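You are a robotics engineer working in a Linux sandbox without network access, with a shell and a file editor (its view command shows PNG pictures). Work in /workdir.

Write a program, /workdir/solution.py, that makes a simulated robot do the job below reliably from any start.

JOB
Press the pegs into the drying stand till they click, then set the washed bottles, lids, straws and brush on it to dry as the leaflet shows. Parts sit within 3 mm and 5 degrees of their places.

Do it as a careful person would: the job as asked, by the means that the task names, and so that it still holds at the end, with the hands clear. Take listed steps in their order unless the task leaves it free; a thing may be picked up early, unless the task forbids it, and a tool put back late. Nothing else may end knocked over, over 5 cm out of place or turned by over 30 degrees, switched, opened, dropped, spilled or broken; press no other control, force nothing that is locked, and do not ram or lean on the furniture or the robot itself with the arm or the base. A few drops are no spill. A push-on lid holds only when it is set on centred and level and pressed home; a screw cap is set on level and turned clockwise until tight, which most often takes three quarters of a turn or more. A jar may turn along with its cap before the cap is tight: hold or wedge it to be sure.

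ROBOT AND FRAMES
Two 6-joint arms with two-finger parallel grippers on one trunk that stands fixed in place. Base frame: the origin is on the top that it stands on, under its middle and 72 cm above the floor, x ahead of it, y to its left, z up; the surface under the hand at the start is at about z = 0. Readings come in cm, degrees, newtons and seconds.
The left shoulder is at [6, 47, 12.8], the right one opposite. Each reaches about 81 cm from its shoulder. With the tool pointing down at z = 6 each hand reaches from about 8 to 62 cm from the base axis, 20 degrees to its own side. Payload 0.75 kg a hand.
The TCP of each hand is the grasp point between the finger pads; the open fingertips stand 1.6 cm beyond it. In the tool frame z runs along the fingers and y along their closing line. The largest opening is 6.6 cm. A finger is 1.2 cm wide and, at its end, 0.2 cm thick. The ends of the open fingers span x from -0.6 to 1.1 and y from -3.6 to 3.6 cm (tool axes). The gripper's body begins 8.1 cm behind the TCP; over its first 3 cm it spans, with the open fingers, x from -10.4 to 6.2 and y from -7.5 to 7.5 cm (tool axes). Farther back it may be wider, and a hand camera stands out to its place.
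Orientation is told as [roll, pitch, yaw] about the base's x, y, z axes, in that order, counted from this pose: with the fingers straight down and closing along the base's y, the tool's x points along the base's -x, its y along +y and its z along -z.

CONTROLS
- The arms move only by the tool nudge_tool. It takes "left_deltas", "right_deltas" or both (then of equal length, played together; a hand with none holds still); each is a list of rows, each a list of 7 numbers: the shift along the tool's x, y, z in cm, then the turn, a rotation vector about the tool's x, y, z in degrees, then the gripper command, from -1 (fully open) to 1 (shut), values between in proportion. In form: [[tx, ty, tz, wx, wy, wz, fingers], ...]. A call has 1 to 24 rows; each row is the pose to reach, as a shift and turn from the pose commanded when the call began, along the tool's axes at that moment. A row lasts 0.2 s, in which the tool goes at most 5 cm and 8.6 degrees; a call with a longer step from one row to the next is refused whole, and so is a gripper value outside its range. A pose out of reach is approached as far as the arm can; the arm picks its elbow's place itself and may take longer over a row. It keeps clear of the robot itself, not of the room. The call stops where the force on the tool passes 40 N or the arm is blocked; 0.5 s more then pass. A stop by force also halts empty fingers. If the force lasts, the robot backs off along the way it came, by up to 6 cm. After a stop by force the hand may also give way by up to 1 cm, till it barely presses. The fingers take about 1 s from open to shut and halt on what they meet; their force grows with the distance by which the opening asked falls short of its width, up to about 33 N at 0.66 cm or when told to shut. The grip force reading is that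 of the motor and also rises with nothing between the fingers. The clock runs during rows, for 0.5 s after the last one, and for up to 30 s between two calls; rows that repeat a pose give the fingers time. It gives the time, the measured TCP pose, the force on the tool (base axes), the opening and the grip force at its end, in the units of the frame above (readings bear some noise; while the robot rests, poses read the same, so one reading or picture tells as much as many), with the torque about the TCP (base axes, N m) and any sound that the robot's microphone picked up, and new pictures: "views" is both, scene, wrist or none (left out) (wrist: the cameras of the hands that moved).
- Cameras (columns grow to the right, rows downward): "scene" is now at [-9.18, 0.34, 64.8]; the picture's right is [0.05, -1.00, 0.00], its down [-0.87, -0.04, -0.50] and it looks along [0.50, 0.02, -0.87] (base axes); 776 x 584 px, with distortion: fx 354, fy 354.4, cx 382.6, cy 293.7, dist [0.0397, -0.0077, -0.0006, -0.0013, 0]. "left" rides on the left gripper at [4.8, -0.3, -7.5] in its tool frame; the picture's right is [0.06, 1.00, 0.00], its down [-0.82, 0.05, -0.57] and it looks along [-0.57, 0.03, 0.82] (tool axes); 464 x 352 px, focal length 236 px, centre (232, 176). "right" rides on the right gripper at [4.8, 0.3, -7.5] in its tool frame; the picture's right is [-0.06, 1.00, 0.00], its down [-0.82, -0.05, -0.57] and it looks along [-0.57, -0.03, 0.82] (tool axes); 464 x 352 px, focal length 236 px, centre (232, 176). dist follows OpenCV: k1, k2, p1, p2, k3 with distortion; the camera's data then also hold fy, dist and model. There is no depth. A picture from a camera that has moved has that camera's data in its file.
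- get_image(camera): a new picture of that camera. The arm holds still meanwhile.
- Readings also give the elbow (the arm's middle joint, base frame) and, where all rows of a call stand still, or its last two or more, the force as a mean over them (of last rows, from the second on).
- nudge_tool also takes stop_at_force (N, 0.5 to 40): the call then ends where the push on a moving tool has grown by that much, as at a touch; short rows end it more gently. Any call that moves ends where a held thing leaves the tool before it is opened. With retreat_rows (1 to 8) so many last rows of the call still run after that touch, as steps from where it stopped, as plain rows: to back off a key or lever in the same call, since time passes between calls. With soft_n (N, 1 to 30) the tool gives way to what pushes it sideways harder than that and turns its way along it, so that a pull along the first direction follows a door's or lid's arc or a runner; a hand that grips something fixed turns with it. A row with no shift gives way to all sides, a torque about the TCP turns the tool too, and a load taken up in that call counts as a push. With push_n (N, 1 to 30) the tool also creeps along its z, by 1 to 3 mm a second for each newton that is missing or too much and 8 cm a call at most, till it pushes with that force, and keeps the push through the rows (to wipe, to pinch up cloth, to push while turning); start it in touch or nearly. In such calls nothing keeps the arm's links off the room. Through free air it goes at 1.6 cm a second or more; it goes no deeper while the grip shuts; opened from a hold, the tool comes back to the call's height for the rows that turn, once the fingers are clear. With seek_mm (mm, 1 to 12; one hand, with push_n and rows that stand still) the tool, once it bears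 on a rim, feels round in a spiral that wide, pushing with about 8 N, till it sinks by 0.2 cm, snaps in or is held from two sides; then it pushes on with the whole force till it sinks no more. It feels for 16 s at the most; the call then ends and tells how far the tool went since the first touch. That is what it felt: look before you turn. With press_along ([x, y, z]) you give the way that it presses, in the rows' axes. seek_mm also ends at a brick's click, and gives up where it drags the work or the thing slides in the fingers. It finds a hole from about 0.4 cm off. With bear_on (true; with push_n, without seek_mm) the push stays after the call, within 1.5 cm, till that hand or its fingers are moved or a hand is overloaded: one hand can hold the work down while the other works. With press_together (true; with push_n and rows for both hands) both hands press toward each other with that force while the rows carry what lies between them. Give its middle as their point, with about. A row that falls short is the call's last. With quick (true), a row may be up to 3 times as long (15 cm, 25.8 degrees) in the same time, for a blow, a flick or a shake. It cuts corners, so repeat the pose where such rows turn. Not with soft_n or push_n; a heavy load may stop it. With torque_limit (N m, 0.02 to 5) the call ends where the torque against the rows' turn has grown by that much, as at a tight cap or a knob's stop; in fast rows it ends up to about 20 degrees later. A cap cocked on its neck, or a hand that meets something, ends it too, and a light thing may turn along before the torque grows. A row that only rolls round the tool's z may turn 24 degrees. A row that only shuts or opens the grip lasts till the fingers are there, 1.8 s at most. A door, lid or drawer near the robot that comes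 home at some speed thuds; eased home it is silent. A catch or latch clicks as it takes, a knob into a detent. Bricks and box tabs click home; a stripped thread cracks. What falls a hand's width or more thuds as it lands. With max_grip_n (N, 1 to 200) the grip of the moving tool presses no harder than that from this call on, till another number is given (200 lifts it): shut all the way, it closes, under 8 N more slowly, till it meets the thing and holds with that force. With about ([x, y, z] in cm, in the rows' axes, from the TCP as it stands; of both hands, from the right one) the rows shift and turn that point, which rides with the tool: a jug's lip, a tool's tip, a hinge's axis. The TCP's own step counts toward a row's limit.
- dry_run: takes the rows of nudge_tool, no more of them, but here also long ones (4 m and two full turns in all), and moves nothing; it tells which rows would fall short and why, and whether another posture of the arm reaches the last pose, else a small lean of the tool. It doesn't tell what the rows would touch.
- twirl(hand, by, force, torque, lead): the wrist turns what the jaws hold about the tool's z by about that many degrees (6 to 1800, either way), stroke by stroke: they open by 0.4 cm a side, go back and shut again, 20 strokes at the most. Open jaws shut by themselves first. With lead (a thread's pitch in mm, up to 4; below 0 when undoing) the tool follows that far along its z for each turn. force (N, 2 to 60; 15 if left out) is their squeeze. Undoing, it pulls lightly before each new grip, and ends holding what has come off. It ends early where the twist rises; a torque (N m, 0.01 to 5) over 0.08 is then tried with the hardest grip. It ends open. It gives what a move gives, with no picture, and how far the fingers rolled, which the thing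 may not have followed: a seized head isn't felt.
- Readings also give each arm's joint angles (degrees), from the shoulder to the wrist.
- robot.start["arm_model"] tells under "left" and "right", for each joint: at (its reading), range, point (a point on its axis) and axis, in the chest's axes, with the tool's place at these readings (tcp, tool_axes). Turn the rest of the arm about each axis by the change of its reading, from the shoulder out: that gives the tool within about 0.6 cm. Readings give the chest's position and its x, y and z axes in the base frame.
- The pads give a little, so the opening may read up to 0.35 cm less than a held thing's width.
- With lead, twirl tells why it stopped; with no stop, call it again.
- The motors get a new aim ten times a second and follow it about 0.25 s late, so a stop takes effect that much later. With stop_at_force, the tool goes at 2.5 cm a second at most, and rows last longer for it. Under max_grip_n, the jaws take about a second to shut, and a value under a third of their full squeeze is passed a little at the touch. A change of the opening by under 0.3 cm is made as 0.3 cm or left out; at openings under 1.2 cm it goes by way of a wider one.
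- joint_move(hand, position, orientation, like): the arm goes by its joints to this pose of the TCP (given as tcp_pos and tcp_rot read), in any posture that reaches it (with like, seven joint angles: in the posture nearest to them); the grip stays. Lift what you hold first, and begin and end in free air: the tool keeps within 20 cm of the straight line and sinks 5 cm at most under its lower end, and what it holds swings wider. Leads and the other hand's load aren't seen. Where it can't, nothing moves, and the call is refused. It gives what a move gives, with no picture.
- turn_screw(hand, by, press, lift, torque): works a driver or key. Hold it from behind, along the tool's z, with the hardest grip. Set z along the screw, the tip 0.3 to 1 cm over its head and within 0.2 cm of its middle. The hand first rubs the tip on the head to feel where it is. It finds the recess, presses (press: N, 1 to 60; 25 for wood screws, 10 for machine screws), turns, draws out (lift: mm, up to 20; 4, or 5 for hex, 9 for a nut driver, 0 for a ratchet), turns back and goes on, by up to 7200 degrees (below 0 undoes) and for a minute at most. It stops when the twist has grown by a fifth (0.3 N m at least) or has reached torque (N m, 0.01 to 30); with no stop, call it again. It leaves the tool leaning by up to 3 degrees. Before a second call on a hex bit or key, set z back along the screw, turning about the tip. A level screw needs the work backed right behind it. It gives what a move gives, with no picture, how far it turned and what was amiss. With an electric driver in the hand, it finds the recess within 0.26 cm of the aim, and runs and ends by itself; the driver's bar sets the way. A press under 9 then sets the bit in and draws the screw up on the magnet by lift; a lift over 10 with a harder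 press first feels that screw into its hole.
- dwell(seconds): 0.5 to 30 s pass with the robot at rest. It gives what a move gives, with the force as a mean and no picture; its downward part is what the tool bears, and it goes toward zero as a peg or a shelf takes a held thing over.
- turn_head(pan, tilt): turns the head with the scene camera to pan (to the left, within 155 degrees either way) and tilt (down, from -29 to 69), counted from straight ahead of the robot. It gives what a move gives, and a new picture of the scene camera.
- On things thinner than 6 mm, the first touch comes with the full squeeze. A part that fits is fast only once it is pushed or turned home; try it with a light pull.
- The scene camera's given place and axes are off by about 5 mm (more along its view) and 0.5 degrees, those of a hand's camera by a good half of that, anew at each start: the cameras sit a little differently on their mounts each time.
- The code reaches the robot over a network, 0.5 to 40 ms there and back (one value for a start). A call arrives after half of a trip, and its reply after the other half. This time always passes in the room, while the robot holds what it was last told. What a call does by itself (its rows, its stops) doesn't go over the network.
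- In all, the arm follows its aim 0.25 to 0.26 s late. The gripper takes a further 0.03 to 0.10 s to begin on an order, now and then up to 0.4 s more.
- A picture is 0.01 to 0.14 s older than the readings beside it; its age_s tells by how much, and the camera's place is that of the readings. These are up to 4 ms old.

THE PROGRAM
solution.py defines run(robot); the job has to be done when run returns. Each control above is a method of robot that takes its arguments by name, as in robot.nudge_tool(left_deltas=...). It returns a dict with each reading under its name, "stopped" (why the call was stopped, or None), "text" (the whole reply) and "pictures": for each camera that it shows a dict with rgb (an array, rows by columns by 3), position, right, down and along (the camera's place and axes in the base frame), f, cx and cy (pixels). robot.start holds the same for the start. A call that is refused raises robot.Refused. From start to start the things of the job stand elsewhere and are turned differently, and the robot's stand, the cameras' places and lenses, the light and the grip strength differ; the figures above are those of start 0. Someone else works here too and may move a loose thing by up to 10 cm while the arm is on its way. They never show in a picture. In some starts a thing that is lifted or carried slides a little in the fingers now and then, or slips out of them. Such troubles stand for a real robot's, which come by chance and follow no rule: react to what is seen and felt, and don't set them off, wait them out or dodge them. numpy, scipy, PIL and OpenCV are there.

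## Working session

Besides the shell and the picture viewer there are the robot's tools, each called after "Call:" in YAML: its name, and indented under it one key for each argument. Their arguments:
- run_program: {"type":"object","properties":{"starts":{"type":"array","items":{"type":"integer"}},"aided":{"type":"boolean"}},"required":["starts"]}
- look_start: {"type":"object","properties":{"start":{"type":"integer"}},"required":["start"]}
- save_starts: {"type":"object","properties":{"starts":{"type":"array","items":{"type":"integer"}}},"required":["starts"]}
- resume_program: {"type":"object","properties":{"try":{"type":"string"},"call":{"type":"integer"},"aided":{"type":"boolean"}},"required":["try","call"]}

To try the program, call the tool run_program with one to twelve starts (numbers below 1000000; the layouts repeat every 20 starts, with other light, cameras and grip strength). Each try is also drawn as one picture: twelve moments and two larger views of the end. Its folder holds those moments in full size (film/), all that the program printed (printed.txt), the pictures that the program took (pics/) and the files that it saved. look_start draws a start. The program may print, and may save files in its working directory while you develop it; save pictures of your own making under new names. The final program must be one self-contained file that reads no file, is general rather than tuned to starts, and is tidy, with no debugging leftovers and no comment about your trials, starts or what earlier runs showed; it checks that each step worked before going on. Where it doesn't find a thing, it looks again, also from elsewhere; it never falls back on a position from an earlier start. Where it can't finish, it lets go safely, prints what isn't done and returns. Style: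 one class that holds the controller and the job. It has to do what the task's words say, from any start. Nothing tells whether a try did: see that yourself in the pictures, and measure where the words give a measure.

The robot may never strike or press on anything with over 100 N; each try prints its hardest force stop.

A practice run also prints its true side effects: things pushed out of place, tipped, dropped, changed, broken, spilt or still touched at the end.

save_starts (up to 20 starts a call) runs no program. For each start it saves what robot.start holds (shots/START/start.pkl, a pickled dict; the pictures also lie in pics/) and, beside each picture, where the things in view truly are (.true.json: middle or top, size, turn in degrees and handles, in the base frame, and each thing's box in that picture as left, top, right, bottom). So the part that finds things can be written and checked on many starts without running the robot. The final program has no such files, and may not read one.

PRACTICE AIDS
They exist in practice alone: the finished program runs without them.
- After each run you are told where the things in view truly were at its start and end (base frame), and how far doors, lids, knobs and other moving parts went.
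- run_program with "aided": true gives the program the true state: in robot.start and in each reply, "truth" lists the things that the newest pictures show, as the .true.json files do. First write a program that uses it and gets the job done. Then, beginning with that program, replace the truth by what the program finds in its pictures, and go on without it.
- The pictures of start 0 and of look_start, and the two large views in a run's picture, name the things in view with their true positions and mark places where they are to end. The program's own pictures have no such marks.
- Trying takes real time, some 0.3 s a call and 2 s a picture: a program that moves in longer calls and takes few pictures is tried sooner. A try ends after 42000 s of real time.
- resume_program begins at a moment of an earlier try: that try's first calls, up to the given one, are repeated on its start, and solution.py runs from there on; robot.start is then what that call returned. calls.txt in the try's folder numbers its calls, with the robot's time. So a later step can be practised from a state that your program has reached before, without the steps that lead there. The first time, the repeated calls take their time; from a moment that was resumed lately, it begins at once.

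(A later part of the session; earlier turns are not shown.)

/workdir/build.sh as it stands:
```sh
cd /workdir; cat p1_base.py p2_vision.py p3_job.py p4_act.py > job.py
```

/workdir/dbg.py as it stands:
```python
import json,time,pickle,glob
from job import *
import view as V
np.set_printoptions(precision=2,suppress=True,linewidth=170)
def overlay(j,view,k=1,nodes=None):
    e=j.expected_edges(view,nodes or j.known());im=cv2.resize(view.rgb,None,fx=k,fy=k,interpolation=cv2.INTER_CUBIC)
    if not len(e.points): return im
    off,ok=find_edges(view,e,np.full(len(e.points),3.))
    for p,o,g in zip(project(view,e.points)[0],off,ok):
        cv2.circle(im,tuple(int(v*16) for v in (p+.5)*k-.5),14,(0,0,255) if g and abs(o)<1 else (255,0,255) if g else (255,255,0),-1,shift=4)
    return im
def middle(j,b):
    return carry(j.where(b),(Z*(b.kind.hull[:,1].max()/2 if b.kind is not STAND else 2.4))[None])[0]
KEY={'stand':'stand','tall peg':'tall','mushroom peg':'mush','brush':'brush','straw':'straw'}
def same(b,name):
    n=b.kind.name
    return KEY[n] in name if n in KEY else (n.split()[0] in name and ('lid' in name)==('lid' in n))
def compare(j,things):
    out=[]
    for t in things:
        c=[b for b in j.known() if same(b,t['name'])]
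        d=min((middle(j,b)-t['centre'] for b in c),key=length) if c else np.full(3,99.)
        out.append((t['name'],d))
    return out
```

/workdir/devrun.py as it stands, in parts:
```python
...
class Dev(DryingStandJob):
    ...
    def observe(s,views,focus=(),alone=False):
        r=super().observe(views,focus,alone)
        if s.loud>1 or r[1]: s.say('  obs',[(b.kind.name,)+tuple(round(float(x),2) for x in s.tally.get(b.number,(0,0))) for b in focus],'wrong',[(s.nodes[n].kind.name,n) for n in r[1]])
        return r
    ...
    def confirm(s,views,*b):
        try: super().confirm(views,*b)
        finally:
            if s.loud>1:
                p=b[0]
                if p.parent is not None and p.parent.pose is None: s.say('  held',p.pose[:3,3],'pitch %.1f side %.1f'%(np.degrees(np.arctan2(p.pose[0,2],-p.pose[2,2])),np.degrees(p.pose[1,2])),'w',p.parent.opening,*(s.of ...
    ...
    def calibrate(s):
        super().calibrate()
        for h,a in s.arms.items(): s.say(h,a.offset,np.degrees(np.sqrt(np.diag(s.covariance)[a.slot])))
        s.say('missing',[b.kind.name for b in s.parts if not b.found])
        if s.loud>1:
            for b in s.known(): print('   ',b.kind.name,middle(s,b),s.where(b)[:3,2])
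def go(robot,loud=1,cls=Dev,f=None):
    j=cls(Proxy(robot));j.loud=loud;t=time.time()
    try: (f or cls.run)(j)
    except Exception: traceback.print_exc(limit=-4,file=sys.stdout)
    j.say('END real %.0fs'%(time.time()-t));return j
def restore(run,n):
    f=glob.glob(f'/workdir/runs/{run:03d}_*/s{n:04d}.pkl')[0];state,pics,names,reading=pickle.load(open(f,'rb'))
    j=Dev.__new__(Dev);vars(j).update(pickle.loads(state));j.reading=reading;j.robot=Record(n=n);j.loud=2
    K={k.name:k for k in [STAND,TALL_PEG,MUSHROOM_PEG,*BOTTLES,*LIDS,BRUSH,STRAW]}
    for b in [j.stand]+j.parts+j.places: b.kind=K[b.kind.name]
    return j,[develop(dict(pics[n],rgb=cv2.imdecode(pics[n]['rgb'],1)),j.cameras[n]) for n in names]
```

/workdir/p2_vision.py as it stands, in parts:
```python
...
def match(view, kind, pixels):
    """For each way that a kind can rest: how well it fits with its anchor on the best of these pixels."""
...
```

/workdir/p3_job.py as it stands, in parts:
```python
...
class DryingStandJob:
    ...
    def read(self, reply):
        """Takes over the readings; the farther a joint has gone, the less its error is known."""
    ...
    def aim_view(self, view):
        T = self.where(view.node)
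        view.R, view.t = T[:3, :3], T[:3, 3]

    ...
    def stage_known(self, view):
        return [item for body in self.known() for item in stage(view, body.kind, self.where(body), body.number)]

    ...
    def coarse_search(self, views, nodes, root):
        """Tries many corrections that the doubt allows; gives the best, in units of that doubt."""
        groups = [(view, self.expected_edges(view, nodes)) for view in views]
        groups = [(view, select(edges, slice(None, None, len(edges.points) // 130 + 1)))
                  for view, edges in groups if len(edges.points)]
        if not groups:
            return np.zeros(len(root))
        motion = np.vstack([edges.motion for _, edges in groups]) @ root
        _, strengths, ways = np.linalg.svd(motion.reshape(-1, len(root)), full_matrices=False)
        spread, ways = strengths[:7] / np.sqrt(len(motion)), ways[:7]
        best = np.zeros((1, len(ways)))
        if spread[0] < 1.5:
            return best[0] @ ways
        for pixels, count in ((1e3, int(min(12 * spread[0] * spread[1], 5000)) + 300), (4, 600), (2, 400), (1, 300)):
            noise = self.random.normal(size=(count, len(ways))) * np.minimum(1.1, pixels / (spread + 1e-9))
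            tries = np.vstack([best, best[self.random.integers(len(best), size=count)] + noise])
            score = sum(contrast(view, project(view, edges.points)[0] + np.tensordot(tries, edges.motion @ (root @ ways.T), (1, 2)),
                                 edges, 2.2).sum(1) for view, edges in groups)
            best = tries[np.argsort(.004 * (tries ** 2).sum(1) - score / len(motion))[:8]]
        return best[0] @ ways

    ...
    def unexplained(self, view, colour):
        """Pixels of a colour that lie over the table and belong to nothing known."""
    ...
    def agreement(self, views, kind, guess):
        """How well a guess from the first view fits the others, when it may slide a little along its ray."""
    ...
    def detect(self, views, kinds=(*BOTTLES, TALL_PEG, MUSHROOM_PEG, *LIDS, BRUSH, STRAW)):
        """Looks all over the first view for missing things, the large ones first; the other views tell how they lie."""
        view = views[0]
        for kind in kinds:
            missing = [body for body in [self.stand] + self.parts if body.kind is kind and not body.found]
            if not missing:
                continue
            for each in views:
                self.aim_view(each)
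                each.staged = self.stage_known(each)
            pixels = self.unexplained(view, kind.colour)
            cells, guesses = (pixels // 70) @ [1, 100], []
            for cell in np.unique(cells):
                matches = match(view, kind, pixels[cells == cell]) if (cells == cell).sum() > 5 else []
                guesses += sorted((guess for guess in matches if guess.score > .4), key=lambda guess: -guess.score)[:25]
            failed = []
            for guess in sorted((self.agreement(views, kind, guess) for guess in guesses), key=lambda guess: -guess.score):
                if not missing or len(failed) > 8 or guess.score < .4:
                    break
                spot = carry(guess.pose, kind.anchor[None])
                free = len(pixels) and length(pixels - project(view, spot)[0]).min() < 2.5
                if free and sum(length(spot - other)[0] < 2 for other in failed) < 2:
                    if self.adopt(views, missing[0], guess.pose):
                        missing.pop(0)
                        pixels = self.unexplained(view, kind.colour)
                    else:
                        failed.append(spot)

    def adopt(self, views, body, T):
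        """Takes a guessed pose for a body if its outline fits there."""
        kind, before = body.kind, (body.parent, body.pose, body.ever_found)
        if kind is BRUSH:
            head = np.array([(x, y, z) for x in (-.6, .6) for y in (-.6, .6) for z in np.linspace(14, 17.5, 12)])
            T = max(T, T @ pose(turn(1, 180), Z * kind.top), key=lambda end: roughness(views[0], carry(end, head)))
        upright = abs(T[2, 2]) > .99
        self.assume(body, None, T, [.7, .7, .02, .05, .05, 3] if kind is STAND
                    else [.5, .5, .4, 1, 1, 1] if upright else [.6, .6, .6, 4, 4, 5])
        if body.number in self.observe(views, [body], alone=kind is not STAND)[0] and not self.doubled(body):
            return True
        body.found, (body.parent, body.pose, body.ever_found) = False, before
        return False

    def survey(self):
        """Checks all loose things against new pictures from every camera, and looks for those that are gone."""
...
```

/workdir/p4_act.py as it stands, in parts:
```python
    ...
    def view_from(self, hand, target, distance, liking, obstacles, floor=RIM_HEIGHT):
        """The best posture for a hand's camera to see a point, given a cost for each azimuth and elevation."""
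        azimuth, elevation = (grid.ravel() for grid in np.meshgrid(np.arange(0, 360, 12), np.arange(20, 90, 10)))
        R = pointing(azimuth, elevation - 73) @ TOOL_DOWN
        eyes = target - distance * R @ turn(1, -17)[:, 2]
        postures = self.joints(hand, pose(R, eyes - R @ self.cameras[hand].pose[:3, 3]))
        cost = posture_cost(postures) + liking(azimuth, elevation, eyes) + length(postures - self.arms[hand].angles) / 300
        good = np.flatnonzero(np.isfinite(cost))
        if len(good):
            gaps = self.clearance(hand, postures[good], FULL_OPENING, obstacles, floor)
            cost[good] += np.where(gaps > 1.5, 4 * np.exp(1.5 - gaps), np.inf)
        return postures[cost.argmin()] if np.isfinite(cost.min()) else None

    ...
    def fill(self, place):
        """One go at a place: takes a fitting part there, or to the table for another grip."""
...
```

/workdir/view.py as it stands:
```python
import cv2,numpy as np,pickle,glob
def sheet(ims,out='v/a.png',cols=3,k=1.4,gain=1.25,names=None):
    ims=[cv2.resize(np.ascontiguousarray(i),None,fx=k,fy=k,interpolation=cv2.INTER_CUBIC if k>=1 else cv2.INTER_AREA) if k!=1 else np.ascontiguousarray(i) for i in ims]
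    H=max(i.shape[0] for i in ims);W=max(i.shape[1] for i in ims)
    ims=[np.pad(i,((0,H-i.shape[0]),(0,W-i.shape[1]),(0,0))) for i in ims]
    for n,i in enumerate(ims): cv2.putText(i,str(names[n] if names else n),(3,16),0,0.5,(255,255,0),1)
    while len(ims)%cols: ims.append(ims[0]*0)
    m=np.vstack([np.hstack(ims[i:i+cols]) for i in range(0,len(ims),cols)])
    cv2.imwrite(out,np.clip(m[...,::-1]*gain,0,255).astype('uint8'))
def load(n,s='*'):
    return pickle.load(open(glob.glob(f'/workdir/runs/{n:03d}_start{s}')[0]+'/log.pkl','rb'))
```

Call:
run_program:
  starts: [0]

```text
start 0: the program ran to its end; ended at 17 s after 5 calls; force stops 0; side effects: none; picture: runs/008_start0/film.png
truly, at the start (base frame, cm): drying stand base middle [24.2, 2.9, 2.4], turned -98.0 degrees; teal open bottle middle [39.7, 25.5, 7.4], turned -1.0 degrees; teal bottle lid middle [32.0, 33.9, 2.1], turned -1.0 degrees; thick straw middle [20.2, 34.0, 1.8], turned -1.0 degrees; orange open bottle middle [40.0, 41.9, 7.4], turned -1.0 degrees; orange bottle lid middle [31.9, 25.7, 2.1], turned -1.0 degrees; thick straw middle [23.4, 34.0, 1.8], turned -1.0 degrees; red open bottle middle [39.8, 33.7, 7.4], turned -1.0 degrees; red bottle lid middle [32.2, 42.1, 2.1], turned -1.0 degrees; thick straw middle [26.6, 33.9, 1.8], turned -1.0 degrees; small brush middle [21.5, -31.6, 2.5], turned 86.0 degrees; tall peg middle [38.2, -25.1, 6.6], turned -3.0 degrees; mushroom peg middle [29.7, -24.7, 3.7], turned -3.0 degrees; tall peg middle [37.8, -32.6, 6.6], turned -3.0 degrees; mushroom peg middle [29.3, -32.1, 3.7], turned -3.0 degrees; tall peg middle [37.4, -40.1, 6.6], turned -3.0 degrees
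truly, at the end (base frame, cm): drying stand base middle [24.2, 2.9, 2.4], turned -98.0 degrees; teal open bottle middle [39.7, 25.5, 7.4], turned -1.0 degrees; teal bottle lid middle [32.0, 33.9, 2.1], turned -1.0 degrees; thick straw middle [20.2, 34.0, 1.8], turned -1.0 degrees; orange open bottle middle [40.0, 41.9, 7.4], turned -1.0 degrees; orange bottle lid middle [31.9, 25.7, 2.1], turned -1.0 degrees; thick straw middle [23.4, 34.0, 1.8], turned -1.0 degrees; red open bottle middle [39.8, 33.7, 7.4], turned -1.0 degrees; red bottle lid middle [32.2, 42.1, 2.1], turned -1.0 degrees; thick straw middle [26.6, 33.9, 1.8], turned -1.0 degrees; small brush middle [21.5, -31.6, 2.5], turned 86.0 degrees; tall peg middle [38.2, -25.1, 6.6], turned -3.0 degrees; mushroom peg middle [29.7, -24.7, 3.7], turned -3.0 degrees; tall peg middle [37.8, -32.6, 6.6], turned -3.0 degrees; mushroom peg middle [29.3, -32.1, 3.7], turned -3.0 degrees; tall peg middle [37.4, -40.1, 6.6], turned -3.0 degrees
[0 0s]   obs [('stand', 241.0, 0.98)] wrong []
[2 9s]   settle left 0.37->0.37 in 0 [ 1.18 -0.04 -0.21  0.82  0.37  1.21]
[4 16s]   settle right 0.54->0.54 in 0 [1.86 0.5  0.26 1.12 0.01 1.84]
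[5 17s]   obs [] wrong []
[5 17s]   obs [('teal bottle', 110.0, 0.86)] wrong []
[5 17s]   obs [('orange bottle', 157.0, 0.73)] wrong []
[5 17s]   obs [('red bottle', 114.0, 0.91)] wrong []
[5 17s]   obs [('tall peg', 126.0, 0.92)] wrong []
[5 17s]   obs [('tall peg', 118.0, 0.89)] wrong []
[5 17s]   obs [('tall peg', 99.0, 0.99)] wrong []
[5 17s]   obs [('mushroom peg', 73.0, 0.84)] wrong []
[5 17s]   obs [('mushroom peg', 67.0, 0.84)] wrong []
[5 17s]   obs [('mushroom peg', 66.0, 0.36)] wrong [('mushroom peg', 13)]
[5 17s]   obs [('teal lid', 51.0, 0.71)] wrong []
[5 17s]   obs [('orange lid', 58.0, 0.93)] wrong []
[5 17s]   obs [('red lid', 61.0, 0.9)] wrong []
[5 17s]   obs [('brush', 86.0, 0.93)] wrong []
[5 17s]   obs [('straw', 112.0, 0.96)] wrong []
[5 17s]   obs [('straw', 111.0, 0.95)] wrong []
[5 17s]   obs [('straw', 114.0, 0.82)] wrong []
[5 17s] left [-0.41  0.33  0.01  1.55 -1.61 -0.46] [0.82 0.75 0.82 0.41 0.69 0.82]
[5 17s] right [ 0.5  -0.13  0.12 -3.13 -0.79  2.48] [0.82 0.76 0.82 0.41 0.69 0.81]
[5 17s] missing ['mushroom peg']
    stand [24.61  2.87  2.4 ] [ 0. -0.  1.]
    tall peg [ 37.71 -40.39   6.38] [-0.  0.  1.]
    tall peg [ 38.6  -25.32   6.39] [-0.  0.  1.]
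    tall peg [ 38.15 -32.86   6.38] [-0.  0.  1.]
    mushroom peg [ 29.22 -39.89   3.44] [-0.01  0.    1.  ]
    mushroom peg [ 29.66 -32.37   3.44] [-0.01  0.    1.  ]
    red bottle [40.47 33.62  7.32] [ 0.01  0.   -1.  ]
    orange bottle [40.67 41.85  7.24] [-0. -0. -1.]
    teal bottle [40.34 25.44  7.27] [ 0.  0. -1.]
    red lid [32.89 42.02  1.9 ] [-0. -0.  1.]
    orange lid [32.54 25.63  1.91] [-0.  0.  1.]
    teal lid [32.71 33.84  1.88] [-0. -0.  1.]
    brush [ 21.81 -31.7    2.29] [-0.06 -1.   -0.08]
    straw [23.98 33.99  1.76] [ 0.02  1.   -0.  ]
    straw [27.18 33.88  1.77] [ 0.02  1.   -0.  ]
    straw [20.79 35.11  1.6 ] [ 0.02  1.   -0.01]
[5 17s] END real 18s
```

```bash
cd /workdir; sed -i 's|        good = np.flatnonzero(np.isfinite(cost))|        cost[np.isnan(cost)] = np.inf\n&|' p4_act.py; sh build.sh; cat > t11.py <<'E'
from devrun import *
j,v=restore(8,5);j.look=lambda *a:v;j.loud=0
j.survey()
V.sheet([overlay(j,v[0],2)[380:730,300:1250],overlay(j,v[1],2)[:450],overlay(j,v[2],2)[:450]],cols=1,k=1)
E
python3 t11.py
```

```text
[5 17s]   obs [('mushroom peg', 66.0, 0.35)] wrong [('mushroom peg', 13)]
```

View /workdir/v/a.png

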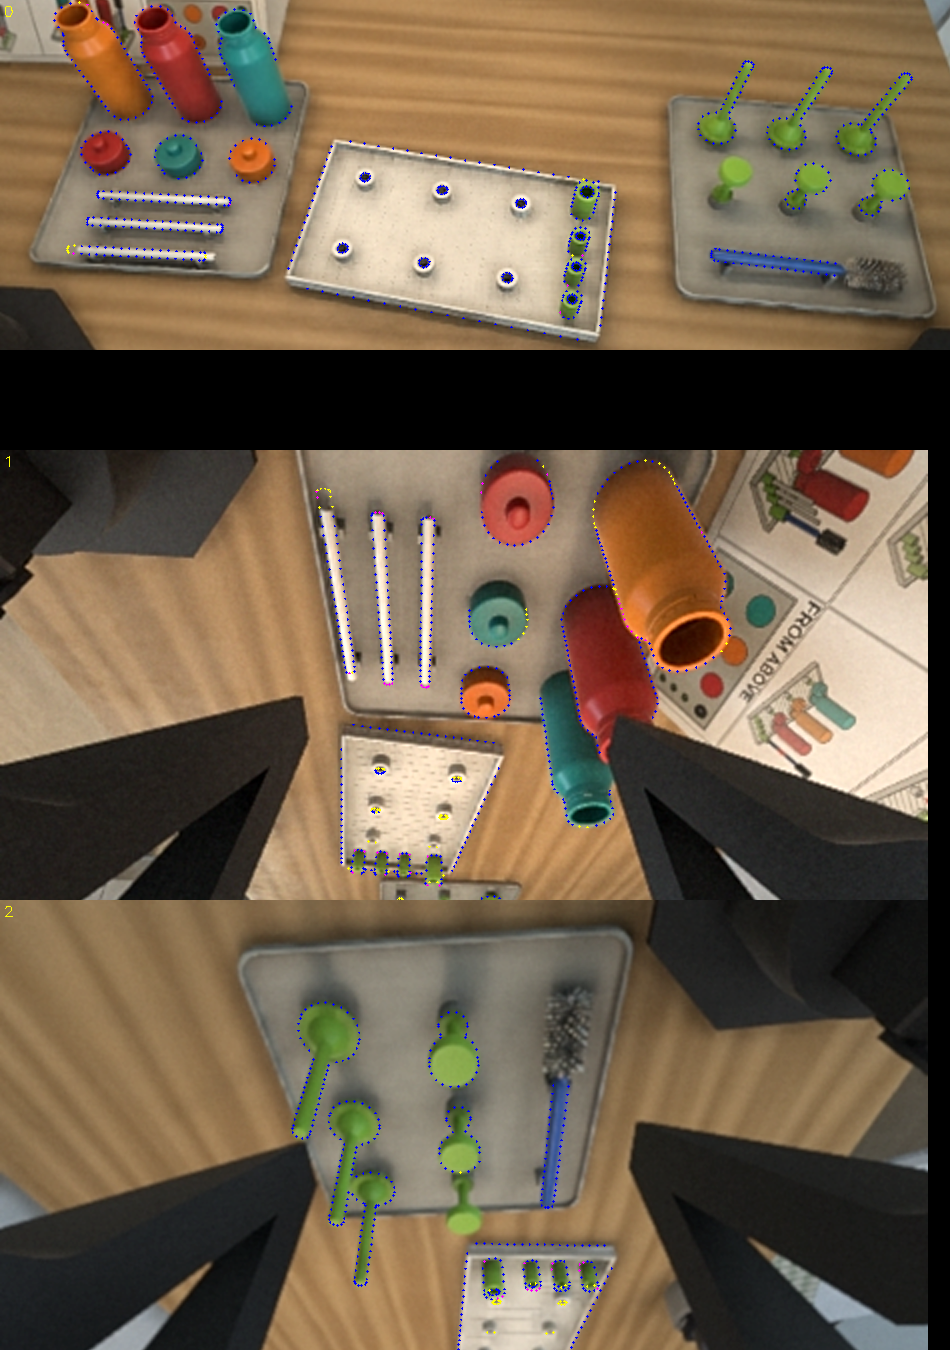

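```bash
cd /workdir; python3 - <<'E'
s=open('p3_job.py').read()
a=s.index("        view = views[0]\n        for kind in kinds:");b=s.index("    def adopt(")
s=s[:a]+'''        view = views[0]
        for kind in kinds:
            missing = [body for body in [self.stand] + self.parts if body.kind is kind and not body.found]
            guesses, failures = {}, 0
            while missing and failures < 6:
                for each in views:
                    self.aim_view(each)
                    each.staged = self.stage_known(each)
                pixels = self.unexplained(view, kind.colour)
                cells = (pixels // 70) @ [1, 100]
                patches = [patch for patch in zip(*np.unique(cells, return_counts=True)) if patch[1] > 5]
                for patch in set(patches) - set(guesses):
                    matches = sorted(match(view, kind, pixels[cells == patch[0]]), key=lambda guess: -guess.score)
                    guesses[patch] = [self.agreement(views, kind, guess) for guess in matches[:20] if guess.score > .4]
                best = max((guess for patch in patches for guess in guesses[patch]), key=lambda guess: guess.score, default=None)
                if best is None or best.score < .45:
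                    break
                best.score = 0
                if self.adopt(views, missing[0], best.pose):
                    missing.pop(0)
                else:
                    failures += 1

'''+s[b:]
s=s.replace('''        motion = np.vstack([edges.motion for _, edges in groups]) @ root
        _, strengths, ways = np.linalg.svd(motion.reshape(-1, len(root)), full_matrices=False)
        spread, ways = strengths[:7] / np.sqrt(len(motion)), ways[:7]
        best = np.zeros((1, len(ways)))
        if spread[0] < 1.5:
            return best[0] @ ways
''','''        motion = np.vstack([edges.motion for _, edges in groups]) @ root
        _, strengths, ways = np.linalg.svd(motion.reshape(-1, len(root)), full_matrices=False)
        if strengths[0] < 1.5 * np.sqrt(len(motion)) or len(motion) < 8:
            return np.zeros(len(root))
        # a shift along the edges hardly changes the fit, so it can be tried in wide steps to the last
        across = np.einsum('ni,nij->nj', np.vstack([edges.normals for _, edges in groups]), motion @ ways[:7].T)
        _, strengths, mix = np.linalg.svd(across, full_matrices=False)
        spread, ways, best = strengths / np.sqrt(len(motion)), mix @ ways[:7], np.zeros((1, 7))
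''').replace("(4, 600), (2, 400), (1, 300)):","(3, 600), (1.5, 400), (.7, 400), (.4, 300)):")
open('p3_job.py','w').write(s)
E
sh build.sh; cat > solution.py <<'E'
import sys; sys.path.insert(0,'/workdir')
import devrun
def f(j):
    j.calibrate()
    for p in j.places[:1]: j.fill(p)
def run(robot): devrun.go(robot,2,f=f)
E
```

```text
(no output)
```

Call:
run_program:
  starts: [0]

```text
start 0: the program ran to its end; ended at 207 s after 108 calls; force stops 0; side effects: dryer tall0 is still touched; picture: runs/009_start0/film.png
truly, at the start (base frame, cm): drying stand base middle [24.2, 2.9, 2.4], turned -98.0 degrees; teal open bottle middle [39.7, 25.5, 7.4], turned -1.0 degrees; teal bottle lid middle [32.0, 33.9, 2.1], turned -1.0 degrees; thick straw middle [20.2, 34.0, 1.8], turned -1.0 degrees; orange open bottle middle [40.0, 41.9, 7.4], turned -1.0 degrees; orange bottle lid middle [31.9, 25.7, 2.1], turned -1.0 degrees; thick straw middle [23.4, 34.0, 1.8], turned -1.0 degrees; red open bottle middle [39.8, 33.7, 7.4], turned -1.0 degrees; red bottle lid middle [32.2, 42.1, 2.1], turned -1.0 degrees; thick straw middle [26.6, 33.9, 1.8], turned -1.0 degrees; small brush middle [21.5, -31.6, 2.5], turned 86.0 degrees; tall peg middle [38.2, -25.1, 6.6], turned -3.0 degrees; mushroom peg middle [29.7, -24.7, 3.7], turned -3.0 degrees; tall peg middle [37.8, -32.6, 6.6], turned -3.0 degrees; mushroom peg middle [29.3, -32.1, 3.7], turned -3.0 degrees; tall peg middle [37.4, -40.1, 6.6], turned -3.0 degrees
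truly, at the end (base frame, cm): drying stand base middle [23.9, 2.7, 2.4], turned -98.0 degrees; teal open bottle middle [39.7, 25.5, 7.4], turned -1.0 degrees; teal bottle lid middle [32.0, 33.9, 2.1], turned -1.0 degrees; thick straw middle [20.2, 34.0, 1.8], turned -1.0 degrees; orange open bottle middle [40.0, 41.9, 7.4], turned -1.0 degrees; orange bottle lid middle [31.9, 25.7, 2.1], turned -1.0 degrees; thick straw middle [23.4, 34.0, 1.8], turned -1.0 degrees; red open bottle middle [39.8, 33.7, 7.4], turned -1.0 degrees; red bottle lid middle [32.2, 42.1, 2.1], turned -1.0 degrees; thick straw middle [26.6, 33.9, 1.8], turned -1.0 degrees; small brush middle [21.5, -31.6, 2.5], turned 86.0 degrees; tall peg middle [24.5, 8.6, 2.1], turned 143.0 degrees; tall peg middle [37.8, -32.6, 6.6], turned -3.0 degrees; tall peg middle [37.4, -40.1, 6.6], turned -3.0 degrees; draining tray middle [31.2, 33.9, 0.9], turned -91.0 degrees; drying stand leaflet middle [55.4, 47.5, 13.3], turned -89.0 degrees
4), ('stand', 249.0, 0.94)] wrong []
[67 150s]   held [ 4.71 -0.01  4.7 ] pitch -45.7 side -0.0 w 0.84 [-0.05  0.07  2.05] 0.32708283021063067
[73 158s]   settle right 0.32->0.26 in 5 [ 0.03 -0.22 -0.06  0.09 -0.19  0.11]
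[74 159s]   obs [('tall peg', 123.0, 0.92), ('stand', 245.0, 0.9)] wrong []
[74 159s]   held [ 4.71 -0.01  4.73] pitch -45.8 side -0.0 w 0.84 [-0.06 -0.03  1.96] 0.11039425820161747
[80 167s]   settle right 0.18->0.38 in 5 [ 0.01 -0.08  0.13 -0.12  0.02 -0.18]
[81 168s]   obs [('tall peg', 123.0, 0.94), ('stand', 247.0, 0.91)] wrong []
[81 168s]   held [ 4.71 -0.01  4.74] pitch -45.8 side -0.0 w 0.84 [-0.11  0.01  2.05] 0.07189924562073394
[87 176s]   settle right 0.07->0.12 in 5 [-0.03 -0.01 -0.1   0.14 -0.04  0.49]
[88 177s]   obs [('tall peg', 125.0, 0.93), ('stand', 243.0, 0.91)] wrong []
[88 177s]   held [ 4.71 -0.01  4.77] pitch -45.9 side -0.0 w 0.84 [-0.09  0.03  1.77] 0.06991757872593622
[94 186s]   settle right 1.10->0.68 in 5 [-0.01 -0.83 -0.07 -0.1   0.11 -0.18]
[95 186s]   obs [('tall peg', 122.0, 0.97), ('stand', 254.0, 0.91)] wrong []
[95 186s]   held [ 4.71 -0.01  4.77] pitch -45.7 side -0.0 w 0.84 [-0.21 -0.06  2.24] 0.9954564398481283
[101 195s]   settle right 0.49->0.43 in 5 [-0.04 -0.5  -0.2  -0.26 -0.29  0.29]
[103 198s]   obs [('tall peg', 127.0, 0.94)] wrong []
[103 198s]   held [ 4.72 -0.01  4.78] pitch -45.9 side 0.0 w 0.84 [-0.2   0.16  1.46] 0.6810685197893858
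[104 200s]   press 8 (array([ 0.22, -0.53,  1.11]), np.float64(2.9252987241863737)) [3.2, 8.4, 7.7]
[105 202s]   press 14 (array([ 0.92, -1.44,  0.39]), np.float64(7.503377260216512)) [6.2, 9.6, 12.6]
[106 204s]   press 20 (array([ 1.87, -3.28, -0.33]), np.float64(14.270933839822842)) [4.9, 6.1, 19.5]
[107 205s]   press 26 (array([ 4.02, -6.3 , -3.58]), np.float64(21.837996184761845)) [0.7, 9.8, 11.2]
[108 207s]   press 31 (array([ 5.19, -6.23, -3.96]), np.float64(25.425100769845017)) [12.1, 17.6, 26.2]
Traceback (most recent call last):
  File "/workdir/job.py", line 1412, in fill
    self.put(plan.hand, plan.goal)
    ~~~~~~~~^^^^^^^^^^^^^^^^^^^^^^
  File "/workdir/devrun.py", line 47, in put
    try: super().put(hand,goal)
         ~~~~~~~~~~~^^^^^^^^^^^
  File "/workdir/job.py", line 1359, in put
    self.enter(hand, goal, tool, cameras)
    ~~~~~~~~~~^^^^^^^^^^^^^^^^^^^^^^^^^^^
  File "/workdir/job.py", line 1379, in enter
    raise RuntimeError(f'the {part.kind.name} does not click')
RuntimeError: the tall peg does not click
[108 207s] END real 190s
```

```bash
cd /workdir; wc -l job.py p*.py; grep -v "  obs " runs/009_start0/printed.txt | head -62 | cut -c1-190
```

```text
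  1427 job.py
   235 p1_base.py
   332 p2_vision.py
   372 p3_job.py
   488 p4_act.py
  2854 total
[2 10s]   settle left 0.44->0.44 in 0 [ 1.32 -0.09 -0.32  0.91  0.51  1.29]
[4 17s]   settle right 0.48->0.48 in 0 [1.71 0.49 0.3  1.1  0.02 1.73]
[5 22s]   settle left 0.77->0.77 in 0 [ 0.11 -0.74  0.32  0.41 -0.1   0.22]
[7 27s]   settle left 0.61->0.61 in 0 [ 0.35 -0.65 -0.07  0.54  0.34  0.27]
[10 34s]   settle left 0.82->0.82 in 0 [ 0.05  0.82 -0.27 -0.02  0.17  0.11]
[12 40s]   settle left 0.95->0.95 in 0 [ 0.17 -0.92  0.27  0.33  0.11  0.06]
[15 48s]   settle left 0.36->0.36 in 0 [ 1.18  0.06 -0.09  0.8   0.54  1.12]
[18 56s]   settle right 1.15->0.33 in 1 [-0.42 -1.27 -0.05 -0.72 -0.22 -0.55]
[20 60s]   settle right 0.48->0.48 in 0 [ 0.1  -0.34  0.3   0.18  0.35 -0.06]
[23 68s]   settle right 1.21->0.48 in 1 [-0.29 -1.31 -0.11 -0.37 -0.17 -0.22]
[25 72s]   settle right 0.66->0.66 in 0 [-0.15 -0.52  0.29 -0.12  0.08 -0.24]
[28 81s]   settle right 0.52->0.52 in 0 [ 1.8  -0.13  0.2   0.89  0.68  1.72]
[29 82s] left [-0.34  0.15 -0.14  1.31 -1.14 -0.19] [0.43 0.22 0.35 0.13 0.28 0.32]
[29 82s] right [ 0.74 -0.12 -0.32 -3.26 -0.68  2.68] [0.42 0.21 0.38 0.13 0.28 0.28]
[29 82s] missing []
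    stand [24.55  2.81  2.4 ] [-0.  0.  1.]
    tall peg [ 37.74 -40.31   6.35] [-0. -0.  1.]
    tall peg [ 38.58 -25.28   6.38] [-0. -0.  1.]
    tall peg [ 38.14 -32.81   6.37] [-0.01  0.    1.  ]
    mushroom peg [ 29.22 -39.84   3.43] [-0.01  0.    1.  ]
    mushroom peg [ 29.67 -32.34   3.44] [-0.01  0.    1.  ]
    mushroom peg [ 30.05 -24.8    3.49] [-0.01 -0.    1.  ]
    red bottle [40.36 33.59  7.27] [ 0.01 -0.   -1.  ]
    orange bottle [40.54 41.83  7.21] [-0.  0. -1.]
    teal bottle [40.23 25.39  7.22] [ 0.  0. -1.]
    red lid [32.72 41.97  1.88] [-0. -0.  1.]
    orange lid [32.41 25.55  1.88] [ 0. -0.  1.]
    teal lid [32.55 33.77  1.87] [-0. -0.  1.]
    brush [ 21.81 -31.73   2.33] [-0.05 -1.   -0.08]
    straw [23.83 33.9   1.78] [ 0.02  1.   -0.  ]
    straw [27.01 33.85  1.81] [0.02 1.   0.  ]
    straw [20.59 33.94  1.76] [ 0.02  1.   -0.01]
[30 87s] PLAN tall peg right cost 1.9 h 6.0 lean 45 at [ 38.59 -25.29   6.38] q [ 54.  17. 111. -46.  69. 121.] [ 76.  43.  64. -40.  47.  65.]  0.5s
[32 93s]   settle left 0.69->0.69 in 0 [-0.11 -0.51 -0.51  0.11 -0.36 -0.07]
[35 104s]   settle right 0.40->0.40 in 0 [-0.33 -0.7  -0.02 -0.55  0.35 -0.22]
[41 112s]   settle right 0.52->0.18 in 4 [-0.03 -0.69 -0.22 -0.98  0.29  0.55]
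[48 121s]   settle right 0.50->0.32 in 5 [-0.22 -0.61  0.04  0.05  0.11  0.42]
[55 130s]   settle right 0.46->0.26 in 5 [ 0.02 -0.44 -0.21  0.03  0.26  0.03]
[58 134s]   held [4.7  0.   4.77] pitch -45.4 side -0.2 w 0.84
[59 140s]   settle right 0.75->0.75 in 0 [ 0.01 -0.66  0.17  0.49 -0.25  0.17]
[60 140s]   held [ 4.7 -0.   4.7] pitch -45.6 side -0.1 w 0.84 [0.18 0.34 4.41] 0.3183979220275138
[66 149s]   settle right 0.99->0.40 in 5 [-0.06 -0.57 -0.36 -0.62  0.94 -0.14]
[67 150s]   held [ 4.71 -0.01  4.7 ] pitch -45.7 side -0.0 w 0.84 [-0.05  0.07  2.05] 0.32708283021063067
[73 158s]   settle right 0.32->0.26 in 5 [ 0.03 -0.22 -0.06  0.09 -0.19  0.11]
[74 159s]   held [ 4.71 -0.01  4.73] pitch -45.8 side -0.0 w 0.84 [-0.06 -0.03  1.96] 0.11039425820161747
[80 167s]   settle right 0.18->0.38 in 5 [ 0.01 -0.08  0.13 -0.12  0.02 -0.18]
[81 168s]   held [ 4.71 -0.01  4.74] pitch -45.8 side -0.0 w 0.84 [-0.11  0.01  2.05] 0.07189924562073394
[87 176s]   settle right 0.07->0.12 in 5 [-0.03 -0.01 -0.1   0.14 -0.04  0.49]
[88 177s]   held [ 4.71 -0.01  4.77] pitch -45.9 side -0.0 w 0.84 [-0.09  0.03  1.77] 0.06991757872593622
[94 186s]   settle right 1.10->0.68 in 5 [-0.01 -0.83 -0.07 -0.1   0.11 -0.18]
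[95 186s]   held [ 4.71 -0.01  4.77] pitch -45.7 side -0.0 w 0.84 [-0.21 -0.06  2.24] 0.9954564398481283
[101 195s]   settle right 0.49->0.43 in 5 [-0.04 -0.5  -0.2  -0.26 -0.29  0.29]
[103 198s]   held [ 4.72 -0.01  4.78] pitch -45.9 side 0.0 w 0.84 [-0.2   0.16  1.46] 0.6810685197893858
[104 200s]   press 8 (array([ 0.22, -0.53,  1.11]), np.float64(2.9252987241863737)) [3.2, 8.4, 7.7]
[105 202s]   press 14 (array([ 0.92, -1.44,  0.39]), np.float64(7.503377260216512)) [6.2, 9.6, 12.6]
[106 204s]   press 20 (array([ 1.87, -3.28, -0.33]), np.float64(14.270933839822842)) [4.9, 6.1, 19.5]
[107 205s]   press 26 (array([ 4.02, -6.3 , -3.58]), np.float64(21.837996184761845)) [0.7, 9.8, 11.2]
[108 207s]   press 31 (array([ 5.19, -6.23, -3.96]), np.float64(25.425100769845017)) [12.1, 17.6, 26.2]
Traceback (most recent call last):
  File "/workdir/job.py", line 1412, in fill
    self.put(plan.hand, plan.goal)
    ~~~~~~~~^^^^^^^^^^^^^^^^^^^^^^
```

```bash
cd /workdir; cat > show.py <<'E'
from devrun import *
import sys
run=int(sys.argv[1]);rows=[]
for n in map(int,sys.argv[2:]):
    j,v=restore(run,n)
    if os.environ.get('FIT','1')=='1':
        j.loud=0;f=[a.load for a in j.arms.values() if a.load]
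        try: j.confirm(v,*f) if f else j.observe(v)
        except RuntimeError as e: print(e)
    ims=[overlay(j,x) if x.size[0]<500 else overlay(j,x)[100:452,156:620] for x in v]
    rows+=ims+[ims[0]*0]*(3-len(ims))
V.sheet(rows,cols=3,k=1,gain=1.15)
E
python3 show.py 9 95 103
```

```text
(no output)
```

View /workdir/v/a.png

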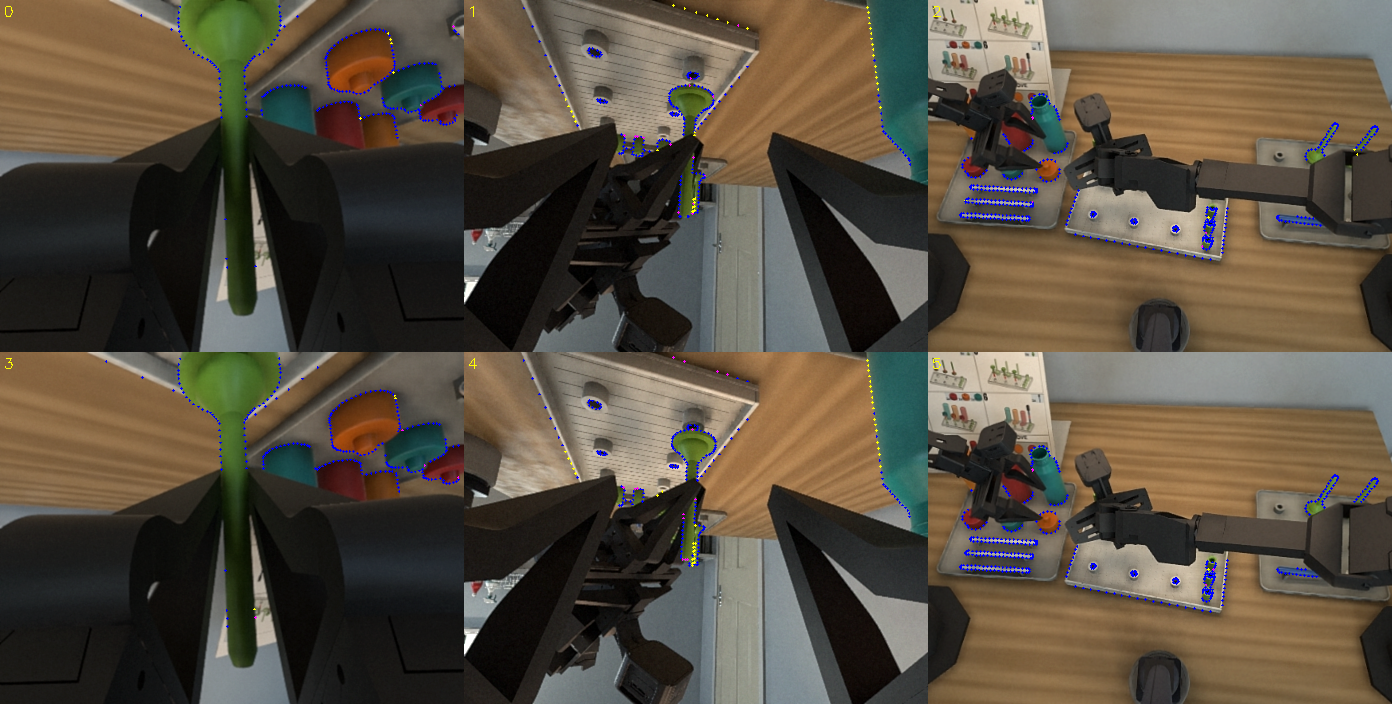

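```bash
cd /workdir && ls && wc -l p*.py job.py devrun.py dbg.py show.py
```

```text
__pycache__
build.sh
cal0.pkl
cal1.pkl
calib.py
calib2.py
dbg.py
dev.py
devrun.py
geo.py
job.py
kin.py
mont.py
p1_base.py
p2_vision.py
p3_job.py
p4_act.py
pics
rows.pkl
runs
shapes.py
shots
show.py
solution.py
start0
t1.py
t10.py
t11.py
t2.py
t3.py
t4.py
t5.py
t6.py
t7.py
t8.py
t9.py
v
view.py
vis.py
   235 p1_base.py
   332 p2_vision.py
   372 p3_job.py
   488 p4_act.py
  1427 job.py
    68 devrun.py
    24 dbg.py
    12 show.py
  2958 total
```

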